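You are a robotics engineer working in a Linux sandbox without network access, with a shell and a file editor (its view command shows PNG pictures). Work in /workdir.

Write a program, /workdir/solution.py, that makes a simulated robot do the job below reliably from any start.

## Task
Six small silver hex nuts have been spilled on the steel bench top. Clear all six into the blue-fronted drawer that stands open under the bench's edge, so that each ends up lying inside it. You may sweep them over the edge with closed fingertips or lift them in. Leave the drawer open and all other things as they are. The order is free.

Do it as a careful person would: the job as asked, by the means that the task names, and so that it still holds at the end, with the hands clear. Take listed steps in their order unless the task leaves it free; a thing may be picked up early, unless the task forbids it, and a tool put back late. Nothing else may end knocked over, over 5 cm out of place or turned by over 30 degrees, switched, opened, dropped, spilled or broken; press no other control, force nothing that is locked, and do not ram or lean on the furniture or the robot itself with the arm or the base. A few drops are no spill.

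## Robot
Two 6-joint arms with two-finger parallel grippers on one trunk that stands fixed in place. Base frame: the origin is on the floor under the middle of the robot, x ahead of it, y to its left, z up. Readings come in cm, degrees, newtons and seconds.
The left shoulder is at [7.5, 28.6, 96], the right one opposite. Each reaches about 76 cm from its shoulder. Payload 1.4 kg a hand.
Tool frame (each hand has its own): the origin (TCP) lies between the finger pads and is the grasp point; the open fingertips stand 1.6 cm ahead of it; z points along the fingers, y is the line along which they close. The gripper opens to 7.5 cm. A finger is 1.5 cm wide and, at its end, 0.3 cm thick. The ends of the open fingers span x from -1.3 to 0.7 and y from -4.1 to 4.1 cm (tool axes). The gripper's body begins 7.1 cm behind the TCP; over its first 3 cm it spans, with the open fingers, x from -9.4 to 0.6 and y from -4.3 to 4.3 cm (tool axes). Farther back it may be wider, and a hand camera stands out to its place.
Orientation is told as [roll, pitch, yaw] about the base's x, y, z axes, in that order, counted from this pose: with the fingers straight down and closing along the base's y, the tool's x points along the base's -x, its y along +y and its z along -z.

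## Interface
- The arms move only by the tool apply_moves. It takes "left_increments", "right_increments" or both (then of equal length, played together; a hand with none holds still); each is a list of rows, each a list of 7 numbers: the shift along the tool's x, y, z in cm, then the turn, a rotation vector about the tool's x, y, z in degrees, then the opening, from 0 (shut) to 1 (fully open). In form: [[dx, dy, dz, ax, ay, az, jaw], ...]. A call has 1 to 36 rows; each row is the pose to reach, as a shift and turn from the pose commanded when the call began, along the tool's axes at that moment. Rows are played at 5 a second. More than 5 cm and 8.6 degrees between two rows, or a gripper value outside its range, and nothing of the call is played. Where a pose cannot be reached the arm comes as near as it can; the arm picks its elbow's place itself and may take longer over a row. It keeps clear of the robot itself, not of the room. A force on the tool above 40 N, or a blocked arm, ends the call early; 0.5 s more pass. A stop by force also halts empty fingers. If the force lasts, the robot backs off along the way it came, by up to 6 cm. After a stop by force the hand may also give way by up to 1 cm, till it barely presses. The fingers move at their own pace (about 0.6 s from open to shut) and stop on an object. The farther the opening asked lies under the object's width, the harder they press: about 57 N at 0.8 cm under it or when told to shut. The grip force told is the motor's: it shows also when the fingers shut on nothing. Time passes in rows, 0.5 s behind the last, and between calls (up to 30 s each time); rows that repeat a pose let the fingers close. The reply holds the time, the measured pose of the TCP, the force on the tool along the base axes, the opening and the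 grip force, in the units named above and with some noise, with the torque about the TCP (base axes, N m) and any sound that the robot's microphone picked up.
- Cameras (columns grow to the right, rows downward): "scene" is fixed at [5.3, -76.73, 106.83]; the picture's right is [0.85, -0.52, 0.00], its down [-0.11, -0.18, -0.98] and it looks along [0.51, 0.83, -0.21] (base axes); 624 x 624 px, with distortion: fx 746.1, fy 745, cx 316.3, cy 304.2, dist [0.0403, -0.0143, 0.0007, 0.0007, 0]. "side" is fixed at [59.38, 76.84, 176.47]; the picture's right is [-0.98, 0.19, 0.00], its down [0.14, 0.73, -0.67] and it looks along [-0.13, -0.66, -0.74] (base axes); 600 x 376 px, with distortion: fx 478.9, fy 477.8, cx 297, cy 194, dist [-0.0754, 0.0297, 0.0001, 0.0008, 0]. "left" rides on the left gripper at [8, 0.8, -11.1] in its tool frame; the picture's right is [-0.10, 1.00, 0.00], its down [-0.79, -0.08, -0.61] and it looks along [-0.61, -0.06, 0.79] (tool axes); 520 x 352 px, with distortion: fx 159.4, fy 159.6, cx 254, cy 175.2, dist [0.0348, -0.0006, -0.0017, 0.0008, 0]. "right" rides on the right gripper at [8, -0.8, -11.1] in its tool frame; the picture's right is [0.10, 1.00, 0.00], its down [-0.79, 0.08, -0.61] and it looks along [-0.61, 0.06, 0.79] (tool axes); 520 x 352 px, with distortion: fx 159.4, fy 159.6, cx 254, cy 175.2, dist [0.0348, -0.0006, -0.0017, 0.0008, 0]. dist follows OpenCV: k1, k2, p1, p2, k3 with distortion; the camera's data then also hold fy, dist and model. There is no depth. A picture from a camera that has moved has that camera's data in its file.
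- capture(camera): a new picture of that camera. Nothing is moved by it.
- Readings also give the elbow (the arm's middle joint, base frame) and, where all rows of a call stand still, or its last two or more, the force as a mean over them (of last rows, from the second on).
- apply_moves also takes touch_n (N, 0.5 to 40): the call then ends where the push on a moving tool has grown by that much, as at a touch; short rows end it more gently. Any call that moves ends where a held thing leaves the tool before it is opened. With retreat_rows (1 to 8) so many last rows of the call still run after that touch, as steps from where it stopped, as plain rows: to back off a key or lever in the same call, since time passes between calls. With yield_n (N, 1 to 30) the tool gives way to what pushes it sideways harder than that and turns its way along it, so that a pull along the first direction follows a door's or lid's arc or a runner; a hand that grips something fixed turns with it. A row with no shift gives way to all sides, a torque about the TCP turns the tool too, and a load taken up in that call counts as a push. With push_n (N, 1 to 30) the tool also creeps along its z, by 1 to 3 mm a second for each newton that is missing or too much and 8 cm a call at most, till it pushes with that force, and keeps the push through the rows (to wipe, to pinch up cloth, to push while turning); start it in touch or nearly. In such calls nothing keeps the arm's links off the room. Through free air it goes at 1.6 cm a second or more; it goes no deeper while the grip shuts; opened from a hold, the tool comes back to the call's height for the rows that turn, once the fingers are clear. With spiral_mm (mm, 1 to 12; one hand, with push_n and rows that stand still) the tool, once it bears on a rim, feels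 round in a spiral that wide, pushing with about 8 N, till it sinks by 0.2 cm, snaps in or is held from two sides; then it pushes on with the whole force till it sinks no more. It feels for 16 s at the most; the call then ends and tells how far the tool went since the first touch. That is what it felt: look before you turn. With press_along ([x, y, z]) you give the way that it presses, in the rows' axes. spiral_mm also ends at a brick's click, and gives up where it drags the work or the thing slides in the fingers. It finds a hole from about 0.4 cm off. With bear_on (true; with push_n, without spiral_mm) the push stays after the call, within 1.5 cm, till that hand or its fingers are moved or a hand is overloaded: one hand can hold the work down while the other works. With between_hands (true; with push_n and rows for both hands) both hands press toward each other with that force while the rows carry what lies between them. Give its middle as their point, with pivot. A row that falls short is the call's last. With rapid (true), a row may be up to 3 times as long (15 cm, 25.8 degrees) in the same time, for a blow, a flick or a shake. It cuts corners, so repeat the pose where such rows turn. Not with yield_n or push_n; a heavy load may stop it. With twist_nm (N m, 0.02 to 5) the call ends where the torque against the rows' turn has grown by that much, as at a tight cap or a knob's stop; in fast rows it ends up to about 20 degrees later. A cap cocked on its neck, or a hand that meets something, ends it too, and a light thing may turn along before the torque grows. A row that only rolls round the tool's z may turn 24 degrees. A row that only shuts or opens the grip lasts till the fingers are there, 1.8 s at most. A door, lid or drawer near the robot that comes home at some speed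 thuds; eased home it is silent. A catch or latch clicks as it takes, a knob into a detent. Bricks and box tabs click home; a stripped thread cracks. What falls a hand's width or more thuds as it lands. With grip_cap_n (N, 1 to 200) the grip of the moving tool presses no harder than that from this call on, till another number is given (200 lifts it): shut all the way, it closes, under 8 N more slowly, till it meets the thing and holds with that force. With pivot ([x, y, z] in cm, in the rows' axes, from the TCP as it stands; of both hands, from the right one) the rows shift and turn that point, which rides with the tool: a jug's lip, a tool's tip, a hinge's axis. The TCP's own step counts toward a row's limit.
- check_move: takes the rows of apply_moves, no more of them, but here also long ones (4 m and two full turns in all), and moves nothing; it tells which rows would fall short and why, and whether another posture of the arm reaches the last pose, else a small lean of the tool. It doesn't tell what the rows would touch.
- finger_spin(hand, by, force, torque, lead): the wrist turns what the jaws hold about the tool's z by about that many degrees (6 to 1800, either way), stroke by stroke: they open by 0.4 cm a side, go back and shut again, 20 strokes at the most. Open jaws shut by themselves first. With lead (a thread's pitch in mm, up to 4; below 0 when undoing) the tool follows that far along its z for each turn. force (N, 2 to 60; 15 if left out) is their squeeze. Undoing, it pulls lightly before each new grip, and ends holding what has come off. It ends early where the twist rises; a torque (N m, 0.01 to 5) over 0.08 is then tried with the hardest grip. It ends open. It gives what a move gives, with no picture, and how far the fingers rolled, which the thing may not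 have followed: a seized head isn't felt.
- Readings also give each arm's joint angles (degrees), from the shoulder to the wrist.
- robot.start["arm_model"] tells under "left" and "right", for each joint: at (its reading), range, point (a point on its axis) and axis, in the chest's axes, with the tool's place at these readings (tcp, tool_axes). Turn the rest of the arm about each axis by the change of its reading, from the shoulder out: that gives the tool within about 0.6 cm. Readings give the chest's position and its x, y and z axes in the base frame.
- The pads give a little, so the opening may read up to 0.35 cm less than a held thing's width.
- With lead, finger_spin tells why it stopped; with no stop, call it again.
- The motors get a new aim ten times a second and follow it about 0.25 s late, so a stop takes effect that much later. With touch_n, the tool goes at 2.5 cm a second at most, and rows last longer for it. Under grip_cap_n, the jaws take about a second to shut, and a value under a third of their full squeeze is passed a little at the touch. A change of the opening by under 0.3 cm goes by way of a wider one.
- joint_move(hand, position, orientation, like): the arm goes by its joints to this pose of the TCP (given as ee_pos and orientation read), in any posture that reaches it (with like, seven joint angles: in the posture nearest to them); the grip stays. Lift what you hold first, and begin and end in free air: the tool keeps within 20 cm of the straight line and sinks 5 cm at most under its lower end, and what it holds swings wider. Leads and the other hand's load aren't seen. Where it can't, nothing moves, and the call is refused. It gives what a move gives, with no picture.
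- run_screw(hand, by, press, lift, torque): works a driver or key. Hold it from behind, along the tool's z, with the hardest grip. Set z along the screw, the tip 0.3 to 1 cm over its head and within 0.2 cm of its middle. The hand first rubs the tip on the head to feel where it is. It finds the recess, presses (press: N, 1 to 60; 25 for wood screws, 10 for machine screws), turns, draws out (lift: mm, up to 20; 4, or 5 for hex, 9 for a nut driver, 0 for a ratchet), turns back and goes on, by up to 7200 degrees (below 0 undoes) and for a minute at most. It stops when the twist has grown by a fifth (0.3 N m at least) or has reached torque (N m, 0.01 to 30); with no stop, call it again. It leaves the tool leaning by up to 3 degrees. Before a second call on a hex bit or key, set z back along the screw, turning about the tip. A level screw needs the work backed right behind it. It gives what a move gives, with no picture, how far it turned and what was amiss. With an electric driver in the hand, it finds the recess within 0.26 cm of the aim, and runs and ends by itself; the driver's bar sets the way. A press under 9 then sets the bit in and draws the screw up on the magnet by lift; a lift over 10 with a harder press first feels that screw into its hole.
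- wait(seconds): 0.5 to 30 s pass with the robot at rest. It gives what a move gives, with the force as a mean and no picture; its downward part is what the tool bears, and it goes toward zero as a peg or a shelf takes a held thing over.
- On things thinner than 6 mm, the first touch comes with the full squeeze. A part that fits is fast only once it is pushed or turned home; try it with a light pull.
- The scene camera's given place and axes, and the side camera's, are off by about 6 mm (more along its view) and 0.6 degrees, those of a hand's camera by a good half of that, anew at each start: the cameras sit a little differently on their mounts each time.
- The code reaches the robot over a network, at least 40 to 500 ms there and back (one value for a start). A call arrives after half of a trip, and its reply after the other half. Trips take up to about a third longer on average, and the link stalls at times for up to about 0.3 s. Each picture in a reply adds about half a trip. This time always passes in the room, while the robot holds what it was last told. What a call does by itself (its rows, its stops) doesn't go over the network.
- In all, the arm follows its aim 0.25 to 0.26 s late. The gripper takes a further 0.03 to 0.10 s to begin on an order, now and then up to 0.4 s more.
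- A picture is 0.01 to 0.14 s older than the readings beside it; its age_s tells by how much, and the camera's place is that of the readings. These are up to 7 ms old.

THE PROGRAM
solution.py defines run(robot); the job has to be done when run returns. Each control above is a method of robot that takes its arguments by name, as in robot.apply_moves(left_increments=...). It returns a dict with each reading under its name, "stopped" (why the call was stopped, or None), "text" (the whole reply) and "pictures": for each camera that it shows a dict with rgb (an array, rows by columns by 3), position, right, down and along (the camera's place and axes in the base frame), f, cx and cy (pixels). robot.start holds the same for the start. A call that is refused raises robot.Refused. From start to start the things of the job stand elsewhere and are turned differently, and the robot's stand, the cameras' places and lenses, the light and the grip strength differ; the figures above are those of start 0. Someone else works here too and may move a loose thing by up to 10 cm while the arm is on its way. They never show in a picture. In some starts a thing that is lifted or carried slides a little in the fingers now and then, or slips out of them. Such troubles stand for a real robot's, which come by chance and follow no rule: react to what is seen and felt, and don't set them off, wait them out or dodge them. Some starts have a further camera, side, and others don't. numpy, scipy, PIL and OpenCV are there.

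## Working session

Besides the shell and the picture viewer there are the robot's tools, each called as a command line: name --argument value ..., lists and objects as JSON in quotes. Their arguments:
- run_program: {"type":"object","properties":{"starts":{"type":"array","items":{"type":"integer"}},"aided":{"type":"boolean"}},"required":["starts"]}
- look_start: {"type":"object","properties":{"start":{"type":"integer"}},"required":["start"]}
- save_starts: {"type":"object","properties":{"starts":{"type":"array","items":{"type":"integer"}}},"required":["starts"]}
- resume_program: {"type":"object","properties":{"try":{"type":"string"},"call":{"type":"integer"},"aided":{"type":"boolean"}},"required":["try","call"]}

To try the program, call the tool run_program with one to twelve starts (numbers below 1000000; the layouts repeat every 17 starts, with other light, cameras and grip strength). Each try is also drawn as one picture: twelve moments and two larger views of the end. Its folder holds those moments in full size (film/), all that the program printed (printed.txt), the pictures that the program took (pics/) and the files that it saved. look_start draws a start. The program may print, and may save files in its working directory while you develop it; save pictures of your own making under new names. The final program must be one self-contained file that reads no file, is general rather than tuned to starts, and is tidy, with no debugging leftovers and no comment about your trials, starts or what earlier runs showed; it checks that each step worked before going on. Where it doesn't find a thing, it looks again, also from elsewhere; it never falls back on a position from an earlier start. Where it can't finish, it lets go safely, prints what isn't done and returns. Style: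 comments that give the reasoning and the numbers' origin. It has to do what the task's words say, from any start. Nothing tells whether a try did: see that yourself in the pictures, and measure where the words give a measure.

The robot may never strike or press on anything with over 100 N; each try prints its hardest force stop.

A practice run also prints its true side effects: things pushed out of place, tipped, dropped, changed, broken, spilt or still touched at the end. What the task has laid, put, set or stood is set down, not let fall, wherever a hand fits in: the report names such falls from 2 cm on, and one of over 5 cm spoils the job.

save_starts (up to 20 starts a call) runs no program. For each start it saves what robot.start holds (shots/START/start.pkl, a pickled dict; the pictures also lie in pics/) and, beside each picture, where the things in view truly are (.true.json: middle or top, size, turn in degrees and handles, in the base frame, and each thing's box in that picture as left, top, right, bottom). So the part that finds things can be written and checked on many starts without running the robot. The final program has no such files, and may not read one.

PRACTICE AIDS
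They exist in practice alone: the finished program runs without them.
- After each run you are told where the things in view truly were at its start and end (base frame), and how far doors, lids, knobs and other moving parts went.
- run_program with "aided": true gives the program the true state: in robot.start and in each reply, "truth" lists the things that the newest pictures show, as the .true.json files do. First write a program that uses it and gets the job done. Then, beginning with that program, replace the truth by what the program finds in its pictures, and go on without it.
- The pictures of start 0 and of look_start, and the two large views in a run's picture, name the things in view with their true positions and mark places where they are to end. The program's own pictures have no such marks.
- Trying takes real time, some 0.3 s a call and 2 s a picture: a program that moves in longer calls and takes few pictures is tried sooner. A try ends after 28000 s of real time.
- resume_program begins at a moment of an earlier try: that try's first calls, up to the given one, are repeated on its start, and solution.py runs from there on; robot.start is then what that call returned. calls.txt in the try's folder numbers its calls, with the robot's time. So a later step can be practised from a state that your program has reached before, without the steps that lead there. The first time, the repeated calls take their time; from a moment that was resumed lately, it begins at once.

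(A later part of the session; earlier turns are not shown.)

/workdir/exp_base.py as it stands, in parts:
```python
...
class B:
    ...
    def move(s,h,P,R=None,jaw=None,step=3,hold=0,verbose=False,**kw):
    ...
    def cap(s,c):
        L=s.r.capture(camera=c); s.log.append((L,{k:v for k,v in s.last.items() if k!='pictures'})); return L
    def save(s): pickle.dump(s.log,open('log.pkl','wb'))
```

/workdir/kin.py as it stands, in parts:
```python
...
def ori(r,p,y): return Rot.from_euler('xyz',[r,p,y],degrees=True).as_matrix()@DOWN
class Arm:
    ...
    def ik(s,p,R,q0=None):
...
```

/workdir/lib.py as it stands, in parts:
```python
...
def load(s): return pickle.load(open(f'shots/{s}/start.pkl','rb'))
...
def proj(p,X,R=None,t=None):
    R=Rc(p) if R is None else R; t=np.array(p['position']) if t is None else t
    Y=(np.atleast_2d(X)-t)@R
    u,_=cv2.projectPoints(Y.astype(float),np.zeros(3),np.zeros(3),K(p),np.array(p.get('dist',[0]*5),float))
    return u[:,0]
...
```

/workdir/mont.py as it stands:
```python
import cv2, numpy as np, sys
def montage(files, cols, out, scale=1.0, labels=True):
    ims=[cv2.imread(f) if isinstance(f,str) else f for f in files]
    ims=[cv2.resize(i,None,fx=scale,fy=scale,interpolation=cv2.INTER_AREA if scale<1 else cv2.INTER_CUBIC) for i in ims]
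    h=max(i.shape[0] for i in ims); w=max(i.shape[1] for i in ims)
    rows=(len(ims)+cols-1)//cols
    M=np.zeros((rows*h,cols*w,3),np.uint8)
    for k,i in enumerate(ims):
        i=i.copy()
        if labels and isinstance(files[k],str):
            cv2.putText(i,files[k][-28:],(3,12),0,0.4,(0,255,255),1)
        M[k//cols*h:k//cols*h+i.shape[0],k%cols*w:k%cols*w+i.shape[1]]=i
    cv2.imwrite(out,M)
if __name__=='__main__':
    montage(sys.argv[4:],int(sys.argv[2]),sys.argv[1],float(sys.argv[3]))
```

run_program --starts '[0]' --aided true

```text
start 0: the program ran to its end; ended at 81 s after 51 calls; force stops 0; side effects: nut is still touched; picture: runs/004_start0/film.png
truly, at the start (base frame, cm): nut middle [64.1, -14.6, 82.4], turned 67.0 degrees; left bench drawer top [50.0, -5.0, 66.4], turned -90.0 degrees; nut middle [63.3, -26.8, 82.4], turned 128.0 degrees; nut middle [53.4, -16.4, 82.4], turned 39.0 degrees; nut middle [56.7, -9.6, 82.4], turned -60.0 degrees; nut middle [47.2, 5.3, 82.4], turned 145.0 degrees; nut middle [51.7, 9.6, 82.4], turned 152.0 degrees; left bench drawer middle [40.6, -5.0, 70.0], slid to 16.0 (shut 0.0, open 38.0); tape measure middle [38.0, -19.0, 69.7], turned -70.0 degrees; flat screwdriver middle [44.0, 7.0, 67.9], turned -93.0 degrees; pliers middle [52.2, 6.8, 67.2], turned -85.0 degrees; socket middle [49.0, -17.0, 67.8], turned -90.0 degrees
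truly, at the end (base frame, cm): nut middle [64.1, -14.6, 82.4], turned 67.0 degrees; left bench drawer top [50.0, -5.0, 66.4], turned -90.0 degrees; nut middle [63.3, -26.8, 82.4], turned 128.0 degrees; nut middle [53.4, -16.4, 82.4], turned 39.0 degrees; nut middle [56.4, -9.6, 82.4], turned -60.0 degrees; nut middle [47.2, 5.3, 82.4], turned 145.0 degrees; nut middle [51.7, 9.6, 82.4], turned 152.0 degrees; locating pin middle [70.4, -2.5, 82.6], turned -176.0 degrees; socket middle [49.0, -17.0, 67.8], turned -90.0 degrees; left bench drawer middle [40.6, -5.0, 70.0], slid to 16.0 (shut 0.0, open 38.0); locating pin middle [76.0, 1.6, 86.8], turned -90.0 degrees; pin block middle [76.0, 3.5, 83.7], turned -90.0 degrees; locating pin middle [76.0, 5.4, 86.8], turned -90.0 degrees; pliers middle [52.2, 6.8, 67.2], turned -85.0 degrees; tape measure middle [38.0, -19.0, 69.7], turned -70.0 degrees; engine block middle [78.0, -26.0, 89.0], turned -86.0 degrees
truly, parts that move: left bench drawer slides from 0 (shut) to 380 (open) mm: 160 at the start, 160 to 160 on the way, 160 at the end
rr [0.18 0.2  3.04] [ 0.1 -1.3  0.1] F [-0.6, 2.1, 10.9]  
r 37.2 cmd [54.  -3.  80.5] tip [54.17 -2.81 83.08] err [0.17 0.19 2.58] [ 0.1 -1.3  0.2] F [-2.4, -0.4, 8.3]  
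r 39.0 cmd [54. -3. 81.] tip [54.18 -2.8  83.1 ] err [0.18 0.2  2.1 ] [ 0.1 -1.3  0.2] F [-2.2, 0.0, 7.2]  
r 40.7 cmd [54.  -3.  81.5] tip [54.18 -2.82 83.13] err [0.18 0.18 1.63] [ 0.1 -1.3  0.2] F [-4.4, -2.0, 4.3]  
r 42.5 cmd [54. -3. 82.] tip [54.16 -2.84 83.18] err [0.16 0.16 1.18] [ 0.1 -1.2  0.1] F [-5.8, -3.4, 2.8]  
r 44.3 cmd [54.  -3.  82.5] tip [54.1  -2.93 83.24] err [0.1  0.07 0.74] [ 0.  -0.9  0.1] F [-6.9, -3.5, 0.7]  
r 46.0 cmd [54. -3. 83.] tip [53.98 -2.97 83.41] err [-0.02  0.03  0.41] [-0.2 -0.5  0.1] F [-6.2, -3.1, -0.3]  
r 47.8 cmd [54.  -3.  83.5] tip [53.89 -3.02 83.57] err [-0.11 -0.02  0.07] [-0.4 -0.2  0.2] F [-4.4, -3.4, 0.5]  
r 49.0 cmd [54.  -3.  85.5] tip [53.73 -3.2  84.58] err [-0.27 -0.2  -0.92] [-1.   0.7  0.1] F [-4.9, -3.1, -1.8]  
r 52.3 cmd [54. -3. 81.] tip [54.26 -2.83 83.11] err [0.26 0.17 2.11] [ 0.  -0.9  0.1] F [2.4, 2.8, 8.9]  
drag
r 54.0 cmd [52. -3. 81.] tip [53.96 -2.48 83.25] err [1.96 0.52 2.25] [ 1.5 -4.2 -0.6] F [5.7, 1.3, 5.2]  
r 55.8 cmd [50. -3. 81.] tip [53.1  -2.31 83.35] err [3.1  0.69 2.35] [ 2.4 -6.5 -1.6] F [9.9, 5.9, 1.5]  
r 57.6 cmd [48. -3. 81.] tip [51.11 -2.26 83.32] err [3.11 0.74 2.32] [ 2.6 -6.7 -1.7] F [8.0, 2.9, 1.6]  
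r 59.3 cmd [46. -3. 81.] tip [49.17 -2.17 83.3 ] err [3.17 0.83 2.3 ] [ 2.7 -6.7 -1.8] F [8.9, 3.6, 1.7]  
r 61.0 cmd [44. -3. 81.] tip [47.28 -2.08 83.28] err [3.28 0.92 2.28] [ 2.9 -6.7 -1.8] F [5.5, 1.8, 2.8]  
r 62.5 cmd [44. -3. 85.] tip [43.78 -3.64 83.8 ] err [-0.22 -0.64 -1.2 ] [-1.7  0.9 -0.3] F [1.5, 0.5, -3.6]  
r 64.7 cmd [58.6 -9.6 85. ] tip [58.6  -9.58 85.39] err [0.   0.02 0.39] [-0.  -0.6 -0.2] F [-11.5, -5.1, -0.5]  
r 68.3 cmd [58.6 -9.6 81. ] tip [58.78 -9.47 83.05] err [0.18 0.13 2.05] [ 0.1 -0.8 -0.1] F [1.5, 1.7, 9.1]  
r 71.0 cmd [57.6 -9.6 81. ] tip [58.66 -9.27 83.14] err [1.06 0.33 2.14] [ 0.8 -2.5 -0. ] F [3.9, 2.0, 6.1]  
[([56.7, -9.6, 82.4], -60.0)]
r 73.7 cmd [56.6 -9.6 81. ] tip [58.57 -9.18 83.22] err [1.97 0.42 2.22] [ 1.3 -4.4 -0.3] F [7.1, 2.0, 4.5]  
[([56.7, -9.6, 82.4], -60.0)]
r 76.4 cmd [55.6 -9.6 81. ] tip [58.47 -9.11 83.31] err [2.87 0.49 2.31] [ 1.9 -6.1 -0.7] F [11.1, 2.8, 2.2]  
[([56.7, -9.6, 82.4], -60.0)]
r 79.2 cmd [54.6 -9.6 81. ] tip [57.58 -9.07 83.27] err [2.98 0.53 2.27] [ 1.9 -6.4 -0.9] F [5.1, -0.4, 2.6]  
[([56.4, -9.6, 82.4], -60.0)]
```

```bash
cd /workdir && cat runs/004_start0/printed.txt | head -28; python3 - <<'E'
from lib import *
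from mont import montage
L=pickle.load(open('runs/004_start0/log.pkl','rb'))
a=[];b=[]
for l,r in L[3:]:
    for c,p in l['pictures'].items():
        u=proj(p,np.array(r['right_ee_pos']))[0].astype(int)
        im=p['rgb'][u[1]-45:u[1]+45,u[0]-45:u[0]+45,::-1]
        (a if c=='scene' else b).append(cv2.resize(im,None,fx=4,fy=4,interpolation=cv2.INTER_CUBIC))
montage(a+b,5,'v/a.png')
E
```

```text
l 2.4 cmd [ 28.  30. 100.] tip [28.   30.08 99.96] err [-0.    0.08 -0.04] [0.2 0.5 0.2] F [1.5, -1.5, 1.9]  
r 4.9 cmd [45. -3. 97.] tip [44.76 -3.23 97.11] err [-0.24 -0.23  0.11] [-0.2  0.4  0.1] F [2.4, 0.8, 1.6]  
r 6.9 cmd [54. -3. 87.] tip [53.68 -3.04 87.29] err [-0.32 -0.04  0.29] [-0.3 -0.  -0.1] F [-8.9, -5.8, -1.1]  
r 9.0 cmd [54. -3. 87.] tip [53.71 -3.08 87.3 ] err [-0.29 -0.08  0.3 ] [-0.3 -0.  -0.2] F [-5.5, -3.3, -0.6]  
r 11.2 cmd [54. -3. 87.] tip [53.72 -3.08 87.31] err [-0.28 -0.08  0.31] [-0.3 -0.  -0.2] F [-6.4, -3.6, -1.2]  
r 13.3 cmd [54. -3. 84.] tip [54.14 -2.78 84.92] err [0.14 0.22 0.92] [ 0.2 -0.8 -0.2] F [0.0, 1.8, 1.7]  
r 15.1 cmd [54.  -3.  83.5] tip [54.12 -2.85 84.37] err [0.12 0.15 0.87] [ 0.2 -0.7 -0.2] F [-1.0, 0.3, 1.9]  
r 16.8 cmd [54. -3. 83.] tip [54.19 -2.79 83.95] err [0.19 0.21 0.95] [ 0.2 -0.9 -0.2] F [-0.2, 0.6, 2.7]  
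r 18.7 cmd [54.  -3.  82.5] tip [54.15 -2.83 83.3 ] err [0.15 0.17 0.8 ] [ 0.1 -0.7 -0.2] F [0.0, 0.0, 0.4]  
r 20.4 cmd [54. -3. 82.] tip [54.18 -2.81 83.19] err [0.18 0.19 1.19] [ 0.2 -0.8 -0.2] F [-0.3, 0.3, 4.1]  
r 22.2 cmd [54.  -3.  81.5] tip [54.19 -2.8  83.16] err [0.19 0.2  1.66] [ 0.2 -0.8 -0.1] F [3.6, 2.8, 6.3]  
r 23.9 cmd [54. -3. 81.] tip [54.19 -2.8  83.14] err [0.19 0.2  2.14] [ 0.1 -0.9 -0.1] F [4.2, 4.6, 9.4]  
r 25.7 cmd [54.  -3.  80.5] tip [54.2  -2.79 83.1 ] err [0.2  0.21 2.6 ] [ 0.2 -1.   0. ] F [2.1, 3.6, 10.4]  
r 27.5 cmd [54. -3. 80.] tip [54.19 -2.8  83.04] err [0.19 0.2  3.04] [ 0.2 -1.1  0. ] F [1.0, 1.8, 12.2]  
r 29.2 cmd [54.  -3.  79.5] tip [54.19 -2.79 83.01] err [0.19 0.21 3.51] [ 0.1 -1.2  0.1] F [-0.1, 1.9, 13.1]  
r 33.7 cmd [54.  -3.  79.5] tip [54.18 -2.79 83.01] err [0.18 0.21 3.51] [ 0.1 -1.3  0.1] F [-0.3, 1.7, 11.6]  
r 35.4 cmd [54. -3. 80.] tip [54.18 -2.8  83.04] err [0.18 0.2  3.04] [ 0.1 -1.3  0.1] F [-0.6, 2.1, 10.9]  
r 37.2 cmd [54.  -3.  80.5] tip [54.17 -2.81 83.08] err [0.17 0.19 2.58] [ 0.1 -1.3  0.2] F [-2.4, -0.4, 8.3]  
r 39.0 cmd [54. -3. 81.] tip [54.18 -2.8  83.1 ] err [0.18 0.2  2.1 ] [ 0.1 -1.3  0.2] F [-2.2, 0.0, 7.2]  
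r 40.7 cmd [54.  -3.  81.5] tip [54.18 -2.82 83.13] err [0.18 0.18 1.63] [ 0.1 -1.3  0.2] F [-4.4, -2.0, 4.3]  
r 42.5 cmd [54. -3. 82.] tip [54.16 -2.84 83.18] err [0.16 0.16 1.18] [ 0.1 -1.2  0.1] F [-5.8, -3.4, 2.8]  
r 44.3 cmd [54.  -3.  82.5] tip [54.1  -2.93 83.24] err [0.1  0.07 0.74] [ 0.  -0.9  0.1] F [-6.9, -3.5, 0.7]  
r 46.0 cmd [54. -3. 83.] tip [53.98 -2.97 83.41] err [-0.02  0.03  0.41] [-0.2 -0.5  0.1] F [-6.2, -3.1, -0.3]  
r 47.8 cmd [54.  -3.  83.5] tip [53.89 -3.02 83.57] err [-0.11 -0.02  0.07] [-0.4 -0.2  0.2] F [-4.4, -3.4, 0.5]  
r 49.0 cmd [54.  -3.  85.5] tip [53.73 -3.2  84.58] err [-0.27 -0.2  -0.92] [-1.   0.7  0.1] F [-4.9, -3.1, -1.8]  
r 52.3 cmd [54. -3. 81.] tip [54.26 -2.83 83.11] err [0.26 0.17 2.11] [ 0.  -0.9  0.1] F [2.4, 2.8, 8.9]  
drag
r 54.0 cmd [52. -3. 81.] tip [53.96 -2.48 83.25] err [1.96 0.52 2.25] [ 1.5 -4.2 -0.6] F [5.7, 1.3, 5.2]  
```

View /workdir/v/a.png

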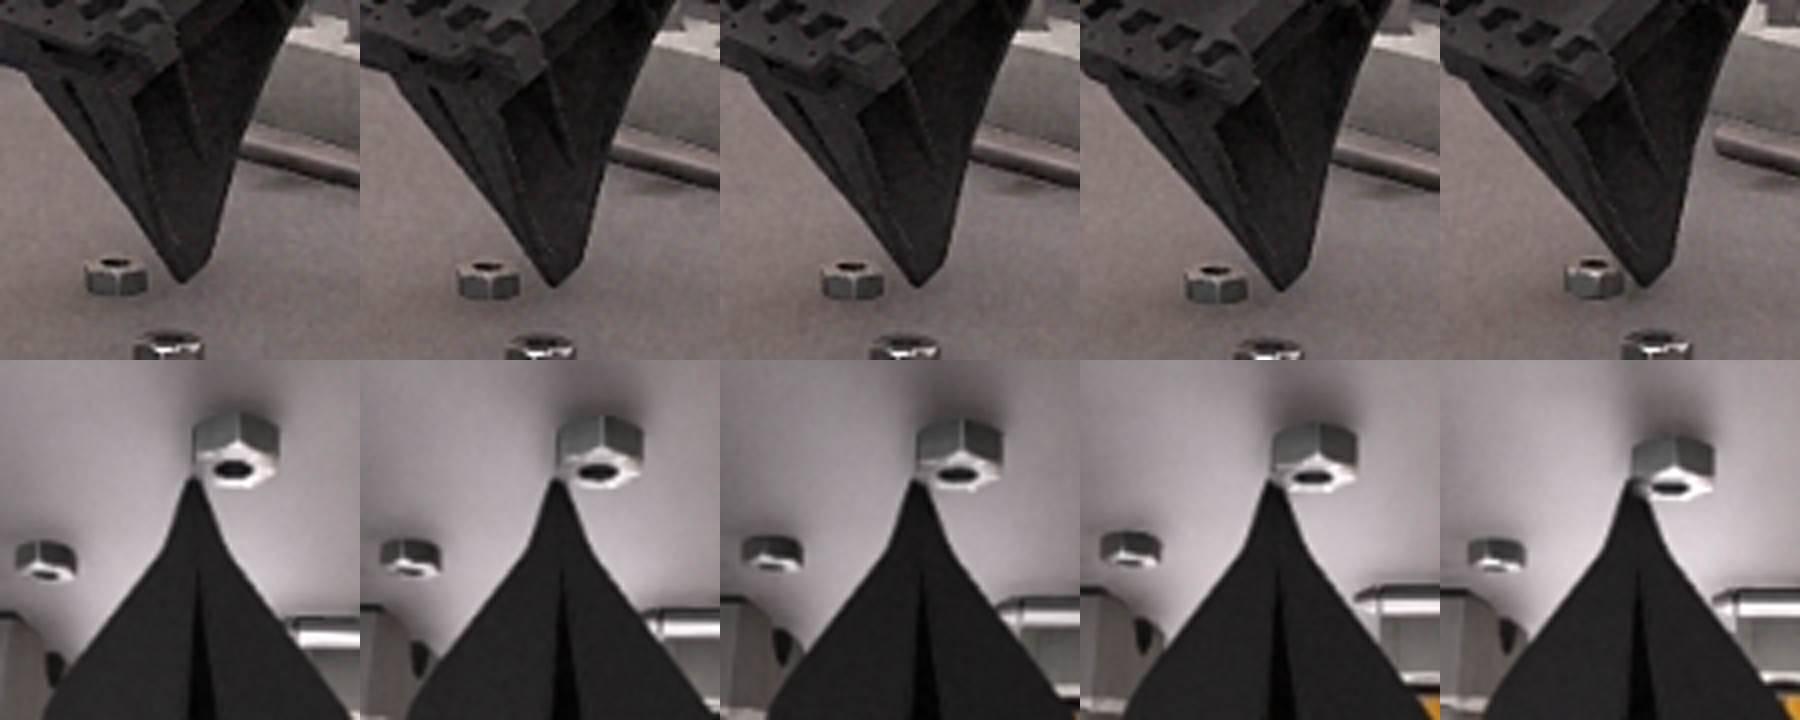

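```bash
cd /workdir && cat > k2.py <<'E'
from kin import *
st=load(0); A=Arm(st['arm_model']['right'])
TIP=np.array([.5,0,1.6])
def t(x,y,z,tilt,yaw=0,az=0):
    R=Rot.from_euler('yz',[-tilt,az],degrees=True).as_matrix()@ori(0,0,yaw)
    q,e=A.ik(np.array([x,y,z])-R@TIP,R)
    print((x,y,z,tilt,yaw,az),q.round(0),round(e,2),'cam',(np.array([x,y,z])+R@(np.array([8,0,-11.1])-TIP)).round(1))
for y in(-8,5,18):
    for z in(67,76,86):
        t(32,y,z,12,90)
t(30,-10,97,0);t(30,-10,97,5);t(30,-5,99,5);t(33,-5,101,10);t(43,-12,99,25);t(55,-12,94,30);t(60,-12,94,35);t(60,-7,94,38)
t(28,-32,98,10); t(28,-40,98,10)
for r in(55,58,60,62,64,66,68):
    for tl in (35,40,45): t(6+r*np.cos(.4),-30+r*np.sin(.4),82,tl,0,23)
E
python3 k2.py | sed 's/np.float64//g' | cut -c1-150
```

```text
(32, -8, 67, 12, 90, 0) [ 50.  47.   0. 117.   8.  99. -40.] 0.0 cam [ 29.4 -15.5  79.4]
(32, -8, 76, 12, 90, 0) [ 50.  31.   0. 116.  25.  99. -40.] 0.0 cam [ 29.4 -15.5  88.4]
(32, -8, 86, 12, 90, 0) [ 50.  19.   0. 107.  46.  99. -40.] 0.0 cam [ 29.4 -15.5  98.4]
(32, 5, 67, 12, 90, 0) [ 61.  62.   0.  81.  31. 100. -30.] 0.0 cam [29.4 -2.5 79.4]
(32, 5, 76, 12, 90, 0) [ 61.  51.   0.  80.  43. 100. -30.] 0.0 cam [29.4 -2.5 88.4]
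(32, 5, 86, 12, 90, 0) [ 61.  43.   0.  70.  61. 100. -30.] 0.01 cam [29.4 -2.5 98.4]
(32, 18, 67, 12, 90, 0) [ 67.  92.   0.  17.  63. 101. -24.] 2.39 cam [29.4 10.5 79.4]
(32, 18, 76, 12, 90, 0) [ 67.  89.   0.   4.  79. 101. -24.] 2.48 cam [29.4 10.5 88.4]
(32, 18, 86, 12, 90, 0) [ 67.  71.   0.  21.  80. 101. -24.] 3.91 cam [29.4 10.5 98.4]
(30, -10, 97, 0, 0, 0) [35. 18.  0. 83. 80. 90. 35.] 0.0 cam [ 22.5 -10.  109.7]
(30, -10, 97, 5, 0, 0) [36. 13.  0. 87. 75. 93. 36.] 0.0 cam [ 21.4 -10.  109. ]
(30, -5, 99, 5, 0, 0) [42. 22.  0. 72. 83. 93. 42.] 0.0 cam [ 21.4  -5.  111. ]
(33, -5, 101, 10, 0, 0) [41. 24.  0. 63. 85. 97. 41.] 0.0 cam [ 23.4  -5.  112.2]
(43, -12, 99, 25, 0, 0) [ 28.  19.   0.  77.  62. 101.  26.] 0.0 cam [ 30.8 -12.  107.3]
(55, -12, 94, 30, 0, 0) [ 22.  40.   0.  58.  54. 101.  19.] 0.01 cam [ 42.2 -12.  101.2]
(60, -12, 94, 35, 0, 0) [ 21.  49.   0.  44.  54. 102.  17.] 0.01 cam [ 46.6 -12.  100.1]
(60, -7, 94, 38, 0, 0) [ 26.  53.   0.  37.  54. 106.  21.] 0.0 cam [46.3 -7.  99.4]
(28, -32, 98, 10, 0, 0) [ -5. -10.   0. 109.  71.  89.  -5.] 0.0 cam [ 18.4 -32.  109.2]
(28, -40, 98, 10, 0, 0) [-23.  -6.   0. 105.  71.  86. -23.] 0.0 cam [ 18.4 -40.  109.2]
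((56.65835467015868), (-8.581991173024221), 82, 35, 0, 23) [23. 45.  0. 79. 21. 90. -0.] 0.01 cam [ 44.3 -13.8  88.1]
((56.65835467015868), (-8.581991173024221), 82, 40, 0, 23) [23. 42.  0. 88. 11. 90. -0.] 0.0 cam [ 43.9 -14.   86.9]
((56.65835467015868), (-8.581991173024221), 82, 45, 0, 23) [23. 39.  0. 95.  0. 90. -0.] 0.01 cam [ 43.5 -14.2  85.7]
((59.42153765216734), (-7.41373614609827), 82, 35, 0, 23) [23. 52.  0. 66. 27. 90. -0.] 0.01 cam [ 47.1 -12.7  88.1]
((59.42153765216734), (-7.41373614609827), 82, 40, 0, 23) [23. 48.  0. 76. 16. 90. -0.] 0.0 cam [ 46.6 -12.8  86.9]
((59.42153765216734), (-7.41373614609827), 82, 45, 0, 23) [23. 45.  0. 85.  5. 90. -0.] 0.0 cam [ 46.3 -13.   85.7]
((61.2636596401731), (-6.63489946148097), 82, 35, 0, 23) [23. 58.  0. 55. 32. 90. -0.] 0.0 cam [ 48.9 -11.9  88.1]
((61.2636596401731), (-6.63489946148097), 82, 40, 0, 23) [23. 53.  0. 67. 20. 90. -0.] 0.0 cam [ 48.5 -12.1  86.9]
((61.2636596401731), (-6.63489946148097), 82, 45, 0, 23) [23. 49.  0. 77.  9. 90. -0.] 0.0 cam [ 48.1 -12.2  85.7]
((63.105781628178875), (-5.856062776863666), 82, 35, 0, 23) [23. 66.  0. 40. 39. 90. -0.] 0.01 cam [ 50.7 -11.1  88.1]
((63.105781628178875), (-5.856062776863666), 82, 40, 0, 23) [23. 59.  0. 56. 25. 90. -0.] 0.0 cam [ 50.3 -11.3  86.9]
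((63.105781628178875), (-5.856062776863666), 82, 45, 0, 23) [23. 54.  0. 68. 13. 90. -0.] 0.0 cam [ 50.  -11.4  85.7]
((64.94790361618465), (-5.077226092246367), 82, 35, 0, 23) [23. 78.  0. 17. 49. 90. -0.] 0.42 cam [ 52.6 -10.3  88.1]
((64.94790361618465), (-5.077226092246367), 82, 40, 0, 23) [23. 66.  0. 42. 32. 90. -0.] 0.0 cam [ 52.1 -10.5  86.9]
((64.94790361618465), (-5.077226092246367), 82, 45, 0, 23) [23. 60.  0. 57. 18. 90. -0.] 0.0 cam [ 51.8 -10.7  85.7]
((66.79002560419042), (-4.298389407629067), 82, 35, 0, 23) [23. 77.  0. 20. 46. 90. -0.] 1.98 cam [54.4 -9.5 88.1]
((66.79002560419042), (-4.298389407629067), 82, 40, 0, 23) [23. 80.  0. 14. 45. 90. -0.] 0.27 cam [54.  -9.7 86.9]
((66.79002560419042), (-4.298389407629067), 82, 45, 0, 23) [23. 67.  0. 43. 25. 90. -0.] 0.0 cam [53.6 -9.9 85.7]
((68.63214759219619), (-3.5195527230117634), 82, 35, 0, 23) [23. 79.  0. 17. 45. 90. -0.] 3.37 cam [56.3 -8.8 88.1]
((68.63214759219619), (-3.5195527230117634), 82, 40, 0, 23) [23. 76.  0. 23. 38. 90. -0.] 1.81 cam [55.8 -9.  86.9]
((68.63214759219619), (-3.5195527230117634), 82, 45, 0, 23) [23. 82.  0. 14. 39. 90. -0.] 0.19 cam [55.5 -9.1 85.7]
```

```bash
cd /workdir && cat exp_base.py > solution.py; cat >> solution.py <<'E'
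def O(tilt,yaw=0,az=0): return Rot.from_euler('yz',[-tilt,az],degrees=True).as_matrix()@ori(0,0,yaw)
def run(robot):
    b=B(robot)
    d=[t for t in robot.start['truth'] if 'now' in t][0]['centre']; xe=d[0]+.4; yc=d[1]
    nuts=np.array([t['centre'] for t in robot.start['truth'] if t['name']=='nut'])
    b.log.append((robot.start,robot.start))
    for h,s in(('left',1),('right',-1)): b.move(h,[28,s*36,97],O(8),jaw=0)
    for h,s in(('left',1),('right',-1)):
        def g(P,R,**k): b.move(h,P,R,hold=1,**k); b.cap(h)
        g([31,s*22,97],O(3))
        g([31,s*6,97],O(3))
        g([xe+3,s*6,93],O(10))
        g([xe+7,yc+s*11,99],O(25))
        g([xe+18,yc+s*11,93],O(32))
        g([50,s*2,92],O(38,0,-s*30),jaw=.5)
        g([58,s*12,90],O(40,0,-s*15))
        g([xe+6,s*12,88],O(25,0,-s*15))
        g([xe-4,yc+s*4,90],O(12,-s*45),jaw=0)
        g([xe-4,yc+s*4,86],O(12,-s*90))
        g([xe-5.5,yc+s*4,78],O(12,-s*90)); b.cap('scene')
        b.move(h,[xe-5.5,yc+s*4,90])
        b.move(h,[28,s*36,97],O(8))
    b.save()
E
```

```text
(no output)
```

run_program --starts '[0,10,2,12]' --aided true

```text
start 0: the program ran to its end; ended at 81 s after 52 calls; force stops 0; side effects: none; picture: runs/005_start0/film.png
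truly, at the start (base frame, cm): nut middle [64.1, -14.6, 82.4], turned 67.0 degrees; left bench drawer top [50.0, -5.0, 66.4], turned -90.0 degrees; nut middle [63.3, -26.8, 82.4], turned 128.0 degrees; nut middle [53.4, -16.4, 82.4], turned 39.0 degrees; nut middle [56.7, -9.6, 82.4], turned -60.0 degrees; nut middle [47.2, 5.3, 82.4], turned 145.0 degrees; nut middle [51.7, 9.6, 82.4], turned 152.0 degrees; left bench drawer middle [40.6, -5.0, 70.0], slid to 16.0 (shut 0.0, open 38.0); tape measure middle [38.0, -19.0, 69.7], turned -70.0 degrees; flat screwdriver middle [44.0, 7.0, 67.9], turned -93.0 degrees; pliers middle [52.2, 6.8, 67.2], turned -85.0 degrees; socket middle [49.0, -17.0, 67.8], turned -90.0 degrees
truly, at the end (base frame, cm): nut middle [64.1, -14.6, 82.4], turned 67.0 degrees; left bench drawer top [50.0, -5.0, 66.4], turned -90.0 degrees; nut middle [63.3, -26.8, 82.4], turned 128.0 degrees; nut middle [53.4, -16.4, 82.4], turned 39.0 degrees; nut middle [56.7, -9.6, 82.4], turned -60.0 degrees; nut middle [47.2, 5.3, 82.4], turned 145.0 degrees; nut middle [51.7, 9.6, 82.4], turned 152.0 degrees; tape measure middle [38.0, -19.0, 69.7], turned -70.0 degrees; socket middle [49.0, -17.0, 67.8], turned -90.0 degrees; left bench drawer middle [40.6, -5.0, 70.0], slid to 16.0 (shut 0.0, open 38.0)
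truly, parts that move: left bench drawer slides from 0 (shut) to 380 (open) mm: 160 at the start, 160 to 160 on the way, 160 at the end
 the arm can: row 5 (row 5: the arm can't take that pose from this posture; short by 1.4 cm and 1.0 degrees)"]
l 21.0 cmd [50.  2. 92.] tip [48.78  2.42 93.17] err [-1.22  0.42  1.17] [-0.9 -0.4  0.7] F [-8.3, 5.8, -3.9]  
l 23.9 cmd [58. 12. 90.] tip [56.19 12.17 90.6 ] err [-1.81  0.17  0.6 ] [ 0.2  1.2 -0.3] F [-5.0, 1.7, -0.2]  
l 26.6 cmd [47. 12. 88.] tip [45.88 12.23 88.32] err [-1.12  0.23  0.32] [-0.   0.6 -0.2] F [0.2, -0.1, -2.1]  
l 29.6 cmd [37. -1. 90.] tip [35.61 -0.75 90.95] err [-1.39  0.25  0.95] [-0.5  0.8  0.4] F [-3.2, 4.9, -1.4]  
l 33.0 cmd [37. -1. 86.] tip [35.65 -0.78 86.63] err [-1.35  0.22  0.63] [-0.   1.2  0.5] F [1.0, 0.5, -1.0]  
l 35.4 cmd [35.5 -1.  78. ] tip [34.23 -1.03 79.28] err [-1.27 -0.03  1.28] [-0.7  0.6 -0.1] F [1.3, 0.0, 1.4]  
l 38.6 cmd [35.5 -1.  90. ] tip [34.05 -0.69 89.93] err [-1.45  0.31 -0.07] [ 0.7  1.5 -0.2] F [0.0, 2.1, -2.5]  
l 42.7 cmd [28. 36. 97.] tip [26.61 36.06 97.74] err [-1.39  0.06  0.74] [ 0.2  0.5 -0.1] F [0.4, -2.1, -0.6]  
r 44.9 cmd [ 31. -22.  97.] tip [ 30.93 -21.92  96.92] err [-0.07  0.08 -0.08] [ 0.5 -0.5  0. ] F [-3.7, -1.5, -2.7]  
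r 47.9 cmd [31. -6. 97.] tip [30.92 -6.04 97.14] err [-0.08 -0.04  0.14] [ 0.5 -0.2  0.1] F [-3.6, -2.6, -0.8]  
r 50.8 cmd [44. -6. 93.] tip [43.83 -5.75 93.41] err [-0.17  0.25  0.41] [ 0.5 -0.2  0.1] F [-9.1, -5.5, -3.1]  
r 53.6 cmd [ 48. -16.  99.] tip [ 48.02 -15.91  98.57] err [ 0.02  0.09 -0.43] [-0.2  0.8 -0.2] F [3.5, 1.3, -0.5]  
r 56.4 cmd [ 59. -16.  93.] tip [ 58.7  -16.    93.28] err [-0.3  -0.    0.28] [-0.  -0.  -0.2] F [-8.3, -2.4, -2.7]  
r 59.4 cmd [50. -2. 92.] tip [50.03 -2.09 91.34] err [ 0.03 -0.09 -0.66] [-0.6  0.6 -0.4] F [5.6, 3.3, 0.6]  
r 62.2 cmd [ 58. -12.  90.] tip [ 57.62 -11.98  90.26] err [-0.38  0.02  0.26] [-0.1  0.1  0.3] F [-4.7, -1.5, -0.3]  
r 64.8 cmd [ 47. -12.  88.] tip [ 47.09 -12.01  87.46] err [ 0.09 -0.01 -0.54] [-0.   0.4  0. ] F [5.0, 2.6, 1.6]  
r 67.9 cmd [37. -9. 90.] tip [36.71 -9.09 89.33] err [-0.29 -0.09 -0.67] [-0.2  1.1 -0.5] F [1.4, 0.9, -1.1]  
r 71.2 cmd [37. -9. 86.] tip [36.92 -9.05 85.7 ] err [-0.08 -0.05 -0.3 ] [-0.3  0.6 -0.4] F [2.2, 2.7, 0.0]  
r 73.7 cmd [35.5 -9.  78. ] tip [35.71 -8.8  78.32] err [0.21 0.2  0.32] [ 0.5 -0.2  0.1] F [0.0, -0.3, 1.7]  
r 76.8 cmd [35.5 -9.  90. ] tip [35.19 -9.08 89.34] err [-0.31 -0.08 -0.66] [-0.6  1.1  0.2] F [-0.8, 0.3, -2.1]  
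r 80.9 cmd [ 28. -36.  97.] tip [ 27.9  -36.12  96.81] err [-0.1  -0.12 -0.19] [-0.2  0.3  0.4] F [-0.4, 0.6, -1.6]

start 10: the program ran to its end; ended at 68 s after 52 calls; force stops 0; side effects: none; picture: runs/005_start10/film.png
truly, at the start (base frame, cm): nut middle [44.8, 5.3, 82.4], turned -158.0 degrees; nut middle [53.6, 0.3, 82.4], turned -18.0 degrees; nut middle [49.6, 10.0, 82.4], turned -60.0 degrees; nut middle [49.1, 15.7, 82.4], turned -156.0 degrees; nut middle [39.4, 19.1, 82.4], turned 121.0 degrees; nut middle [53.6, 19.6, 82.4], turned 19.0 degrees; tape measure middle [33.0, -9.0, 69.7], turned -70.0 degrees; left bench drawer middle [35.6, 5.0, 70.0], slid to 16.0 (shut 0.0, open 38.0); flat screwdriver middle [39.0, 17.0, 67.9], turned -93.0 degrees; locating pin middle [65.4, 7.5, 82.6], turned -176.0 degrees
truly, at the end (base frame, cm): nut middle [44.8, 5.3, 82.4], turned -158.0 degrees; nut middle [53.6, 0.3, 82.4], turned -18.0 degrees; nut middle [49.6, 10.0, 82.4], turned -60.0 degrees; nut middle [49.1, 15.7, 82.4], turned -156.0 degrees; nut middle [39.4, 19.1, 82.4], turned 121.0 degrees; nut middle [53.6, 19.6, 82.4], turned 19.0 degrees; flat screwdriver middle [39.0, 17.0, 67.9], turned -93.0 degrees; tape measure middle [33.0, -9.0, 69.7], turned -70.0 degrees; left bench drawer middle [35.6, 5.0, 70.0], slid to 16.0 (shut 0.0, open 38.0)
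truly, parts that move: left bench drawer slides from 0 (shut) to 380 (open) mm: 160 at the start, 160 to 160 on the way, 160 at the end
1] F [3.4, -2.3, 1.9]  
l 15.6 cmd [54. 16. 93.] tip [54.03 16.1  93.46] err [0.03 0.1  0.46] [-0.3 -0.2  0.1] F [1.8, -0.8, 1.5]  
l 18.1 cmd [50.  2. 92.] tip [49.79  2.31 92.03] err [-0.21  0.31  0.03] [-0.1  0.   0.4] F [-2.0, 2.2, 0.7]  
l 20.4 cmd [58. 12. 90.] tip [57.75 12.13 90.22] err [-0.25  0.13  0.22] [ 0.2  0.3 -0.3] F [-3.2, 1.2, 0.0]  
l 22.9 cmd [42. 12. 88.] tip [42.43 11.99 87.79] err [ 0.43 -0.01 -0.21] [-0.5 -0.1 -0.2] F [4.6, -2.3, -0.5]  
l 25.4 cmd [32.  9. 90.] tip [31.89  8.93 89.93] err [-0.11 -0.07 -0.07] [-0.4  0.2  0.5] F [-5.1, 5.7, -1.7]  
l 28.2 cmd [32.  9. 86.] tip [32.06  8.9  86.12] err [ 0.06 -0.1   0.12] [-0.2  0.1  0.2] F [2.8, -2.1, 1.3]  
l 30.1 cmd [30.5  9.  78. ] tip [30.74  8.91 78.41] err [ 0.24 -0.09  0.41] [-0.5  0.  -0.4] F [2.3, -0.7, 1.9]  
l 32.4 cmd [30.5  9.  90. ] tip [30.24  9.29 89.54] err [-0.26  0.29 -0.46] [ 0.4  0.8 -0.4] F [1.0, 1.2, -2.2]  
l 36.3 cmd [28. 36. 97.] tip [27.89 36.12 96.87] err [-0.11  0.12 -0.13] [ 0.5 -0.  -0.2] F [-3.7, -1.4, -2.4]  
r 38.2 cmd [ 31. -22.  97.] tip [ 30.85 -22.31  97.03] err [-0.15 -0.31  0.03] [ 0.2 -0.1  0.2] F [-4.1, -1.5, -1.9]  
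r 40.7 cmd [31. -6. 97.] tip [30.9  -6.18 96.96] err [-0.1  -0.18 -0.04] [ 0.3 -0.1  0.2] F [-3.5, -3.4, -2.1]  
r 42.6 cmd [39. -6. 93.] tip [38.77 -5.88 93.17] err [-0.23  0.12  0.17] [0.2 0.  0.2] F [-1.0, 1.5, 0.6]  
r 44.5 cmd [43. -6. 99.] tip [43.05 -5.97 98.23] err [ 0.05  0.03 -0.77] [-0.2  1.  -0.1] F [7.3, 4.2, 2.6]  
r 46.7 cmd [54. -6. 93.] tip [54.03 -5.89 93.27] err [0.03 0.11 0.27] [ 0.3 -0.1  0.1] F [-2.0, -1.4, 1.0]  
r 49.2 cmd [50. -2. 92.] tip [50.21 -2.31 91.31] err [ 0.21 -0.31 -0.69] [-0.5  0.7 -0.5] F [5.3, 2.7, 0.9]  
r 51.5 cmd [ 58. -12.  90.] tip [ 57.62 -12.    90.32] err [-0.38  0.    0.32] [-0.1  0.2  0.5] F [-5.3, -2.9, 0.6]  
r 54.0 cmd [ 42. -12.  88.] tip [ 42.02 -12.08  87.9 ] err [ 0.02 -0.08 -0.1 ] [0.1 0.1 0.2] F [4.1, 2.0, -0.1]  
r 56.5 cmd [32.  1. 90.] tip [31.91  1.12 90.2 ] err [-0.09  0.12  0.2 ] [ 0.8 -0.1 -0.1] F [-3.8, -4.6, -1.3]  
r 59.4 cmd [32.  1. 86.] tip [32.    1.14 86.24] err [-0.    0.14  0.24] [ 0.4  0.1 -0.4] F [-1.7, -3.4, -0.6]  
r 61.2 cmd [30.5  1.  78. ] tip [30.81  1.23 78.37] err [0.31 0.23 0.37] [ 0.7 -0.  -0. ] F [1.2, 0.2, 1.5]  
r 63.5 cmd [30.5  1.  90. ] tip [30.4   0.66 89.14] err [-0.1  -0.34 -0.86] [-0.9  1.   0.1] F [0.2, -0.3, -3.0]  
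r 67.4 cmd [ 28. -36.  97.] tip [ 27.85 -36.02  97.15] err [-0.15 -0.02  0.15] [-0.2 -0.   0.1] F [-2.0, 2.1, -2.4]

start 2: the program ran to its end; ended at 59 s after 52 calls; force stops 0; side effects: none; picture: runs/005_start2/film.png
truly, at the start (base frame, cm): nut middle [46.2, 6.4, 82.4], turned -4.0 degrees; nut middle [53.7, -10.7, 82.4], turned -7.0 degrees; nut middle [45.7, 17.5, 82.4], turned 36.0 degrees; nut middle [45.9, -5.3, 82.4], turned -135.0 degrees; nut middle [50.9, 7.1, 82.4], turned 136.0 degrees; nut middle [57.9, 8.1, 82.4], turned 150.0 degrees; tape measure middle [33.0, -9.0, 69.7], turned -70.0 degrees; left bench drawer middle [35.6, 5.0, 70.0], slid to 16.0 (shut 0.0, open 38.0); flat screwdriver middle [39.0, 17.0, 67.9], turned -93.0 degrees; locating pin middle [65.4, 7.5, 82.6], turned -176.0 degrees; locating pin middle [71.0, 15.4, 86.8], turned -90.0 degrees; locating pin middle [71.0, 11.6, 86.8], turned -90.0 degrees; locating pin middle [71.0, 19.1, 86.8], turned -90.0 degrees; engine block middle [73.0, -16.0, 89.0], turned -86.0 degrees; pin block middle [71.0, 13.5, 83.7], turned -90.0 degrees
truly, at the end (base frame, cm): nut middle [46.2, 6.4, 82.4], turned -4.0 degrees; nut middle [53.7, -10.7, 82.4], turned -7.0 degrees; nut middle [45.7, 17.5, 82.4], turned 36.0 degrees; nut middle [45.9, -5.3, 82.4], turned -135.0 degrees; nut middle [50.9, 7.1, 82.4], turned 136.0 degrees; nut middle [57.9, 8.1, 82.4], turned 150.0 degrees; flat screwdriver middle [39.0, 17.0, 67.9], turned -93.0 degrees; tape measure middle [33.0, -9.0, 69.7], turned -70.0 degrees; left bench drawer middle [35.6, 5.0, 70.0], slid to 16.0 (shut 0.0, open 38.0)
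truly, parts that move: left bench drawer slides from 0 (shut) to 380 (open) mm: 160 at the start, 160 to 160 on the way, 160 at the end
[4.6, -3.2, 2.5]  
l 14.1 cmd [54. 16. 93.] tip [53.58 15.81 93.33] err [-0.42 -0.19  0.33] [-0.2  0.  -0.2] F [-6.2, 1.5, -1.0]  
l 16.3 cmd [50.  2. 92.] tip [50.09  2.23 92.18] err [0.09 0.23 0.18] [-0.1 -0.2  0.5] F [2.1, -1.7, 0.9]  
l 18.2 cmd [58. 12. 90.] tip [57.61 12.01 90.17] err [-0.39  0.01  0.17] [ 0.4  0.4 -0.5] F [-5.3, 2.1, -0.6]  
l 20.4 cmd [42. 12. 88.] tip [42.37 11.88 87.88] err [ 0.37 -0.12 -0.12] [-0.2 -0.1 -0.1] F [6.2, -2.6, 0.0]  
l 22.6 cmd [32.  9. 90.] tip [31.9   9.21 89.82] err [-0.1   0.21 -0.18] [-0.2  0.4  0.7] F [-1.3, 2.8, -1.6]  
l 25.1 cmd [32.  9. 86.] tip [32.09  9.04 86.24] err [0.09 0.04 0.24] [-0.6 -0.1  0.5] F [1.5, -0.6, 2.0]  
l 26.6 cmd [30.5  9.  78. ] tip [30.77  8.8  78.38] err [ 0.27 -0.2   0.38] [-0.8 -0.3 -0.2] F [0.5, -0.6, 1.2]  
l 28.3 cmd [30.5  9.  90. ] tip [30.35  9.17 89.47] err [-0.15  0.17 -0.53] [ 0.3  0.6 -0.1] F [0.8, 0.9, -2.5]  
l 32.1 cmd [28. 36. 97.] tip [27.88 35.95 96.94] err [-0.12 -0.05 -0.06] [ 0.2 -0.2 -0.3] F [1.2, -1.1, -0.9]  
r 34.0 cmd [ 31. -22.  97.] tip [ 30.86 -22.01  96.96] err [-0.14 -0.01 -0.04] [ 0.2 -0.1  0.1] F [-1.6, -1.4, -1.0]  
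r 36.1 cmd [31. -6. 97.] tip [30.81 -6.08 97.14] err [-0.19 -0.08  0.14] [ 0.4 -0.2  0.1] F [-5.2, -4.2, -2.1]  
r 37.6 cmd [39. -6. 93.] tip [38.67 -6.03 93.17] err [-0.33 -0.03  0.17] [0.4 0.2 0.1] F [-4.4, -2.9, -1.6]  
r 39.2 cmd [43. -6. 99.] tip [42.82 -6.26 98.17] err [-0.18 -0.26 -0.83] [-0.4  1.2 -0.3] F [0.4, -0.2, -1.5]  
r 41.1 cmd [54. -6. 93.] tip [53.66 -5.88 93.28] err [-0.34  0.12  0.28] [ 0.4 -0.   0.1] F [-6.4, -3.0, -2.2]  
r 43.3 cmd [50. -2. 92.] tip [49.97 -2.18 91.33] err [-0.03 -0.18 -0.67] [-0.5  1.1 -0.7] F [4.4, 2.6, 0.1]  
r 45.2 cmd [ 58. -12.  90.] tip [ 57.68 -11.93  90.23] err [-0.32  0.07  0.23] [-0.1 -0.1  0.5] F [-5.4, -1.5, -0.5]  
r 47.4 cmd [ 42. -12.  88.] tip [ 42.28 -11.99  87.69] err [ 0.28  0.01 -0.31] [-0.1  0.3  0.1] F [4.1, 1.9, 0.1]  
r 49.5 cmd [32.  1. 90.] tip [31.9   1.03 90.3 ] err [-0.1   0.03  0.3 ] [ 0.6 -0.1 -0.1] F [-3.0, -2.7, -0.6]  
r 52.3 cmd [32.  1. 86.] tip [32.11  0.92 86.13] err [ 0.11 -0.08  0.13] [ 0.2  0.1 -0.6] F [1.1, 1.1, 0.7]  
r 53.9 cmd [30.5  1.  78. ] tip [30.72  1.34 78.6 ] err [0.22 0.34 0.6 ] [ 0.9 -0.1  0.1] F [1.0, 0.8, 1.4]  
r 55.6 cmd [30.5  1.  90. ] tip [30.46  0.74 89.24] err [-0.04 -0.26 -0.76] [-0.8  0.8  0.1] F [0.1, -1.0, -2.9]  
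r 59.4 cmd [ 28. -36.  97.] tip [ 27.89 -35.95  96.89] err [-0.11  0.05 -0.11] [-0.3 -0.1  0.1] F [-5.2, 2.4, -3.6]

start 12: the program ran to its end; ended at 72 s after 52 calls; force stops 0; side effects: none; picture: runs/005_start12/film.png
truly, at the start (base frame, cm): nut middle [48.2, -4.1, 82.4], turned 133.0 degrees; nut middle [59.4, -7.7, 82.4], turned 88.0 degrees; nut middle [42.8, -6.2, 82.4], turned -153.0 degrees; nut middle [50.0, -14.5, 82.4], turned -23.0 degrees; nut middle [52.7, 9.6, 82.4], turned -27.0 degrees; nut middle [38.8, 7.2, 82.4], turned 103.0 degrees; left bench drawer middle [35.6, 0.0, 70.0], slid to 16.0 (shut 0.0, open 38.0); flat screwdriver middle [39.0, 12.0, 67.9], turned -93.0 degrees; tape measure middle [33.0, -14.0, 69.7], turned -70.0 degrees; locating pin middle [65.4, 2.5, 82.6], turned -176.0 degrees; locating pin middle [71.0, 14.1, 86.8], turned -90.0 degrees; locating pin middle [71.0, 10.4, 86.8], turned -90.0 degrees; locating pin middle [71.0, 6.6, 86.8], turned -90.0 degrees; pin block middle [71.0, 8.5, 83.7], turned -90.0 degrees
truly, at the end (base frame, cm): nut middle [48.2, -4.1, 82.4], turned 133.0 degrees; nut middle [59.4, -7.7, 82.4], turned 88.0 degrees; nut middle [42.8, -6.2, 82.4], turned -153.0 degrees; nut middle [55.2, -9.7, 82.4], turned -29.0 degrees; nut middle [52.7, 9.6, 82.4], turned -27.0 degrees; nut middle [38.8, 7.2, 82.4], turned 103.0 degrees; tape measure middle [33.0, -14.0, 69.7], turned -70.0 degrees; flat screwdriver middle [39.0, 12.0, 67.9], turned -93.0 degrees
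truly, parts that move: left bench drawer slides from 0 (shut) to 380 (open) mm: 160 at the start, 160 to 160 on the way, 160 at the end
.5, 0.9, -1.5]  
l 16.2 cmd [54. 11. 93.] tip [53.62 10.88 93.37] err [-0.38 -0.12  0.37] [0.  0.2 0. ] F [-6.6, 2.6, -2.1]  
l 19.0 cmd [50.  2. 92.] tip [50.06  2.07 91.42] err [ 0.06  0.07 -0.58] [0.5 0.7 0.6] F [5.3, -2.1, -0.5]  
l 21.5 cmd [58. 12. 90.] tip [57.69 12.02 90.26] err [-0.31  0.02  0.26] [ 0.2  0.2 -0.5] F [-8.2, 3.3, -0.8]  
l 24.2 cmd [42. 12. 88.] tip [42.22 12.02 87.7 ] err [ 0.22  0.02 -0.3 ] [0.  0.1 0. ] F [3.7, -2.2, -0.3]  
l 26.8 cmd [32.  4. 90.] tip [31.83  4.15 90.12] err [-0.17  0.15  0.12] [-0.4  0.1  0.3] F [-3.4, 3.7, -1.3]  
l 29.8 cmd [32.  4. 86.] tip [32.04  3.92 86.33] err [ 0.04 -0.08  0.33] [-0.4 -0.2  0.6] F [0.8, -0.4, 1.3]  
l 31.9 cmd [30.5  4.  78. ] tip [30.74  3.83 78.54] err [ 0.24 -0.17  0.54] [-0.6 -0.2  0. ] F [1.4, -0.6, 1.8]  
l 34.4 cmd [30.5  4.  90. ] tip [30.41  4.4  89.28] err [-0.09  0.4  -0.72] [0.7 0.8 0. ] F [0.0, 0.1, -3.1]  
l 38.5 cmd [28. 36. 97.] tip [27.88 36.03 96.94] err [-0.12  0.03 -0.06] [ 0.6 -0.1 -0.2] F [-3.0, -1.9, -2.5]  
r 40.5 cmd [ 31. -22.  97.] tip [ 30.81 -22.13  97.06] err [-0.19 -0.13  0.06] [ 0.2 -0.2  0.1] F [-3.3, -1.1, -1.4]  
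r 43.2 cmd [31. -6. 97.] tip [30.95 -5.93 97.35] err [-0.05  0.07  0.35] [ 0.7 -0.1  0.3] F [0.3, 0.2, -0.1]  
r 45.4 cmd [39. -6. 93.] tip [38.94 -5.75 93.28] err [-0.06  0.25  0.28] [0.4 0.2 0.1] F [-9.2, -6.8, -2.3]  
r 47.5 cmd [ 43. -11.  99.] tip [ 42.95 -10.8   98.77] err [-0.05  0.2  -0.23] [ 0.2  0.7 -0.1] F [1.0, 1.3, 0.6]  
r 50.0 cmd [ 54. -11.  93.] tip [ 53.74 -10.91  93.28] err [-0.26  0.09  0.28] [0.4 0.1 0.1] F [-6.8, -2.9, -2.3]  
r 52.6 cmd [50. -2. 92.] tip [49.9  -2.21 91.34] err [-0.1  -0.21 -0.66] [-0.7  0.9 -0.6] F [3.3, 1.3, -0.3]  
r 55.1 cmd [ 58. -12.  90.] tip [ 57.64 -12.18  90.29] err [-0.36 -0.18  0.29] [-0.1  0.2  0.5] F [-4.9, -0.8, -0.4]  
r 57.8 cmd [ 42. -12.  88.] tip [ 42.06 -12.02  87.64] err [ 0.06 -0.02 -0.36] [-0.   0.4  0.3] F [3.6, 1.4, 0.6]  
r 60.4 cmd [32. -4. 90.] tip [32.   -4.03 90.03] err [ 0.   -0.03  0.03] [ 0.6  0.1 -0.3] F [-2.1, -2.1, -0.1]  
r 63.5 cmd [32. -4. 86.] tip [32.14 -3.93 86.24] err [0.14 0.07 0.24] [ 0.6  0.1 -0.6] F [-1.3, -1.0, 1.3]  
r 65.5 cmd [30.5 -4.  78. ] tip [30.66 -3.76 78.37] err [0.16 0.24 0.37] [ 0.8 -0.   0. ] F [1.1, 0.0, 2.4]  
r 68.1 cmd [30.5 -4.  90. ] tip [30.36 -4.25 89.35] err [-0.14 -0.25 -0.65] [-0.6  1.  -0. ] F [0.2, -1.2, -2.3]  
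r 72.2 cmd [ 28. -36.  97.] tip [ 27.95 -35.89  96.93] err [-0.05  0.11 -0.07] [-0.5 -0.   0.5] F [-3.6, 1.2, -2.4]
```

```bash
cd /workdir && python3 mont.py v/a.png 3 1.15 $(ls runs/005_start12/pics/*_right.png | tail -11); python3 mont.py v/b.png 2 1 $(ls runs/005_start{2,12}/pics/*_scene.png | grep -v 000_)
```

```text
(no output)
```

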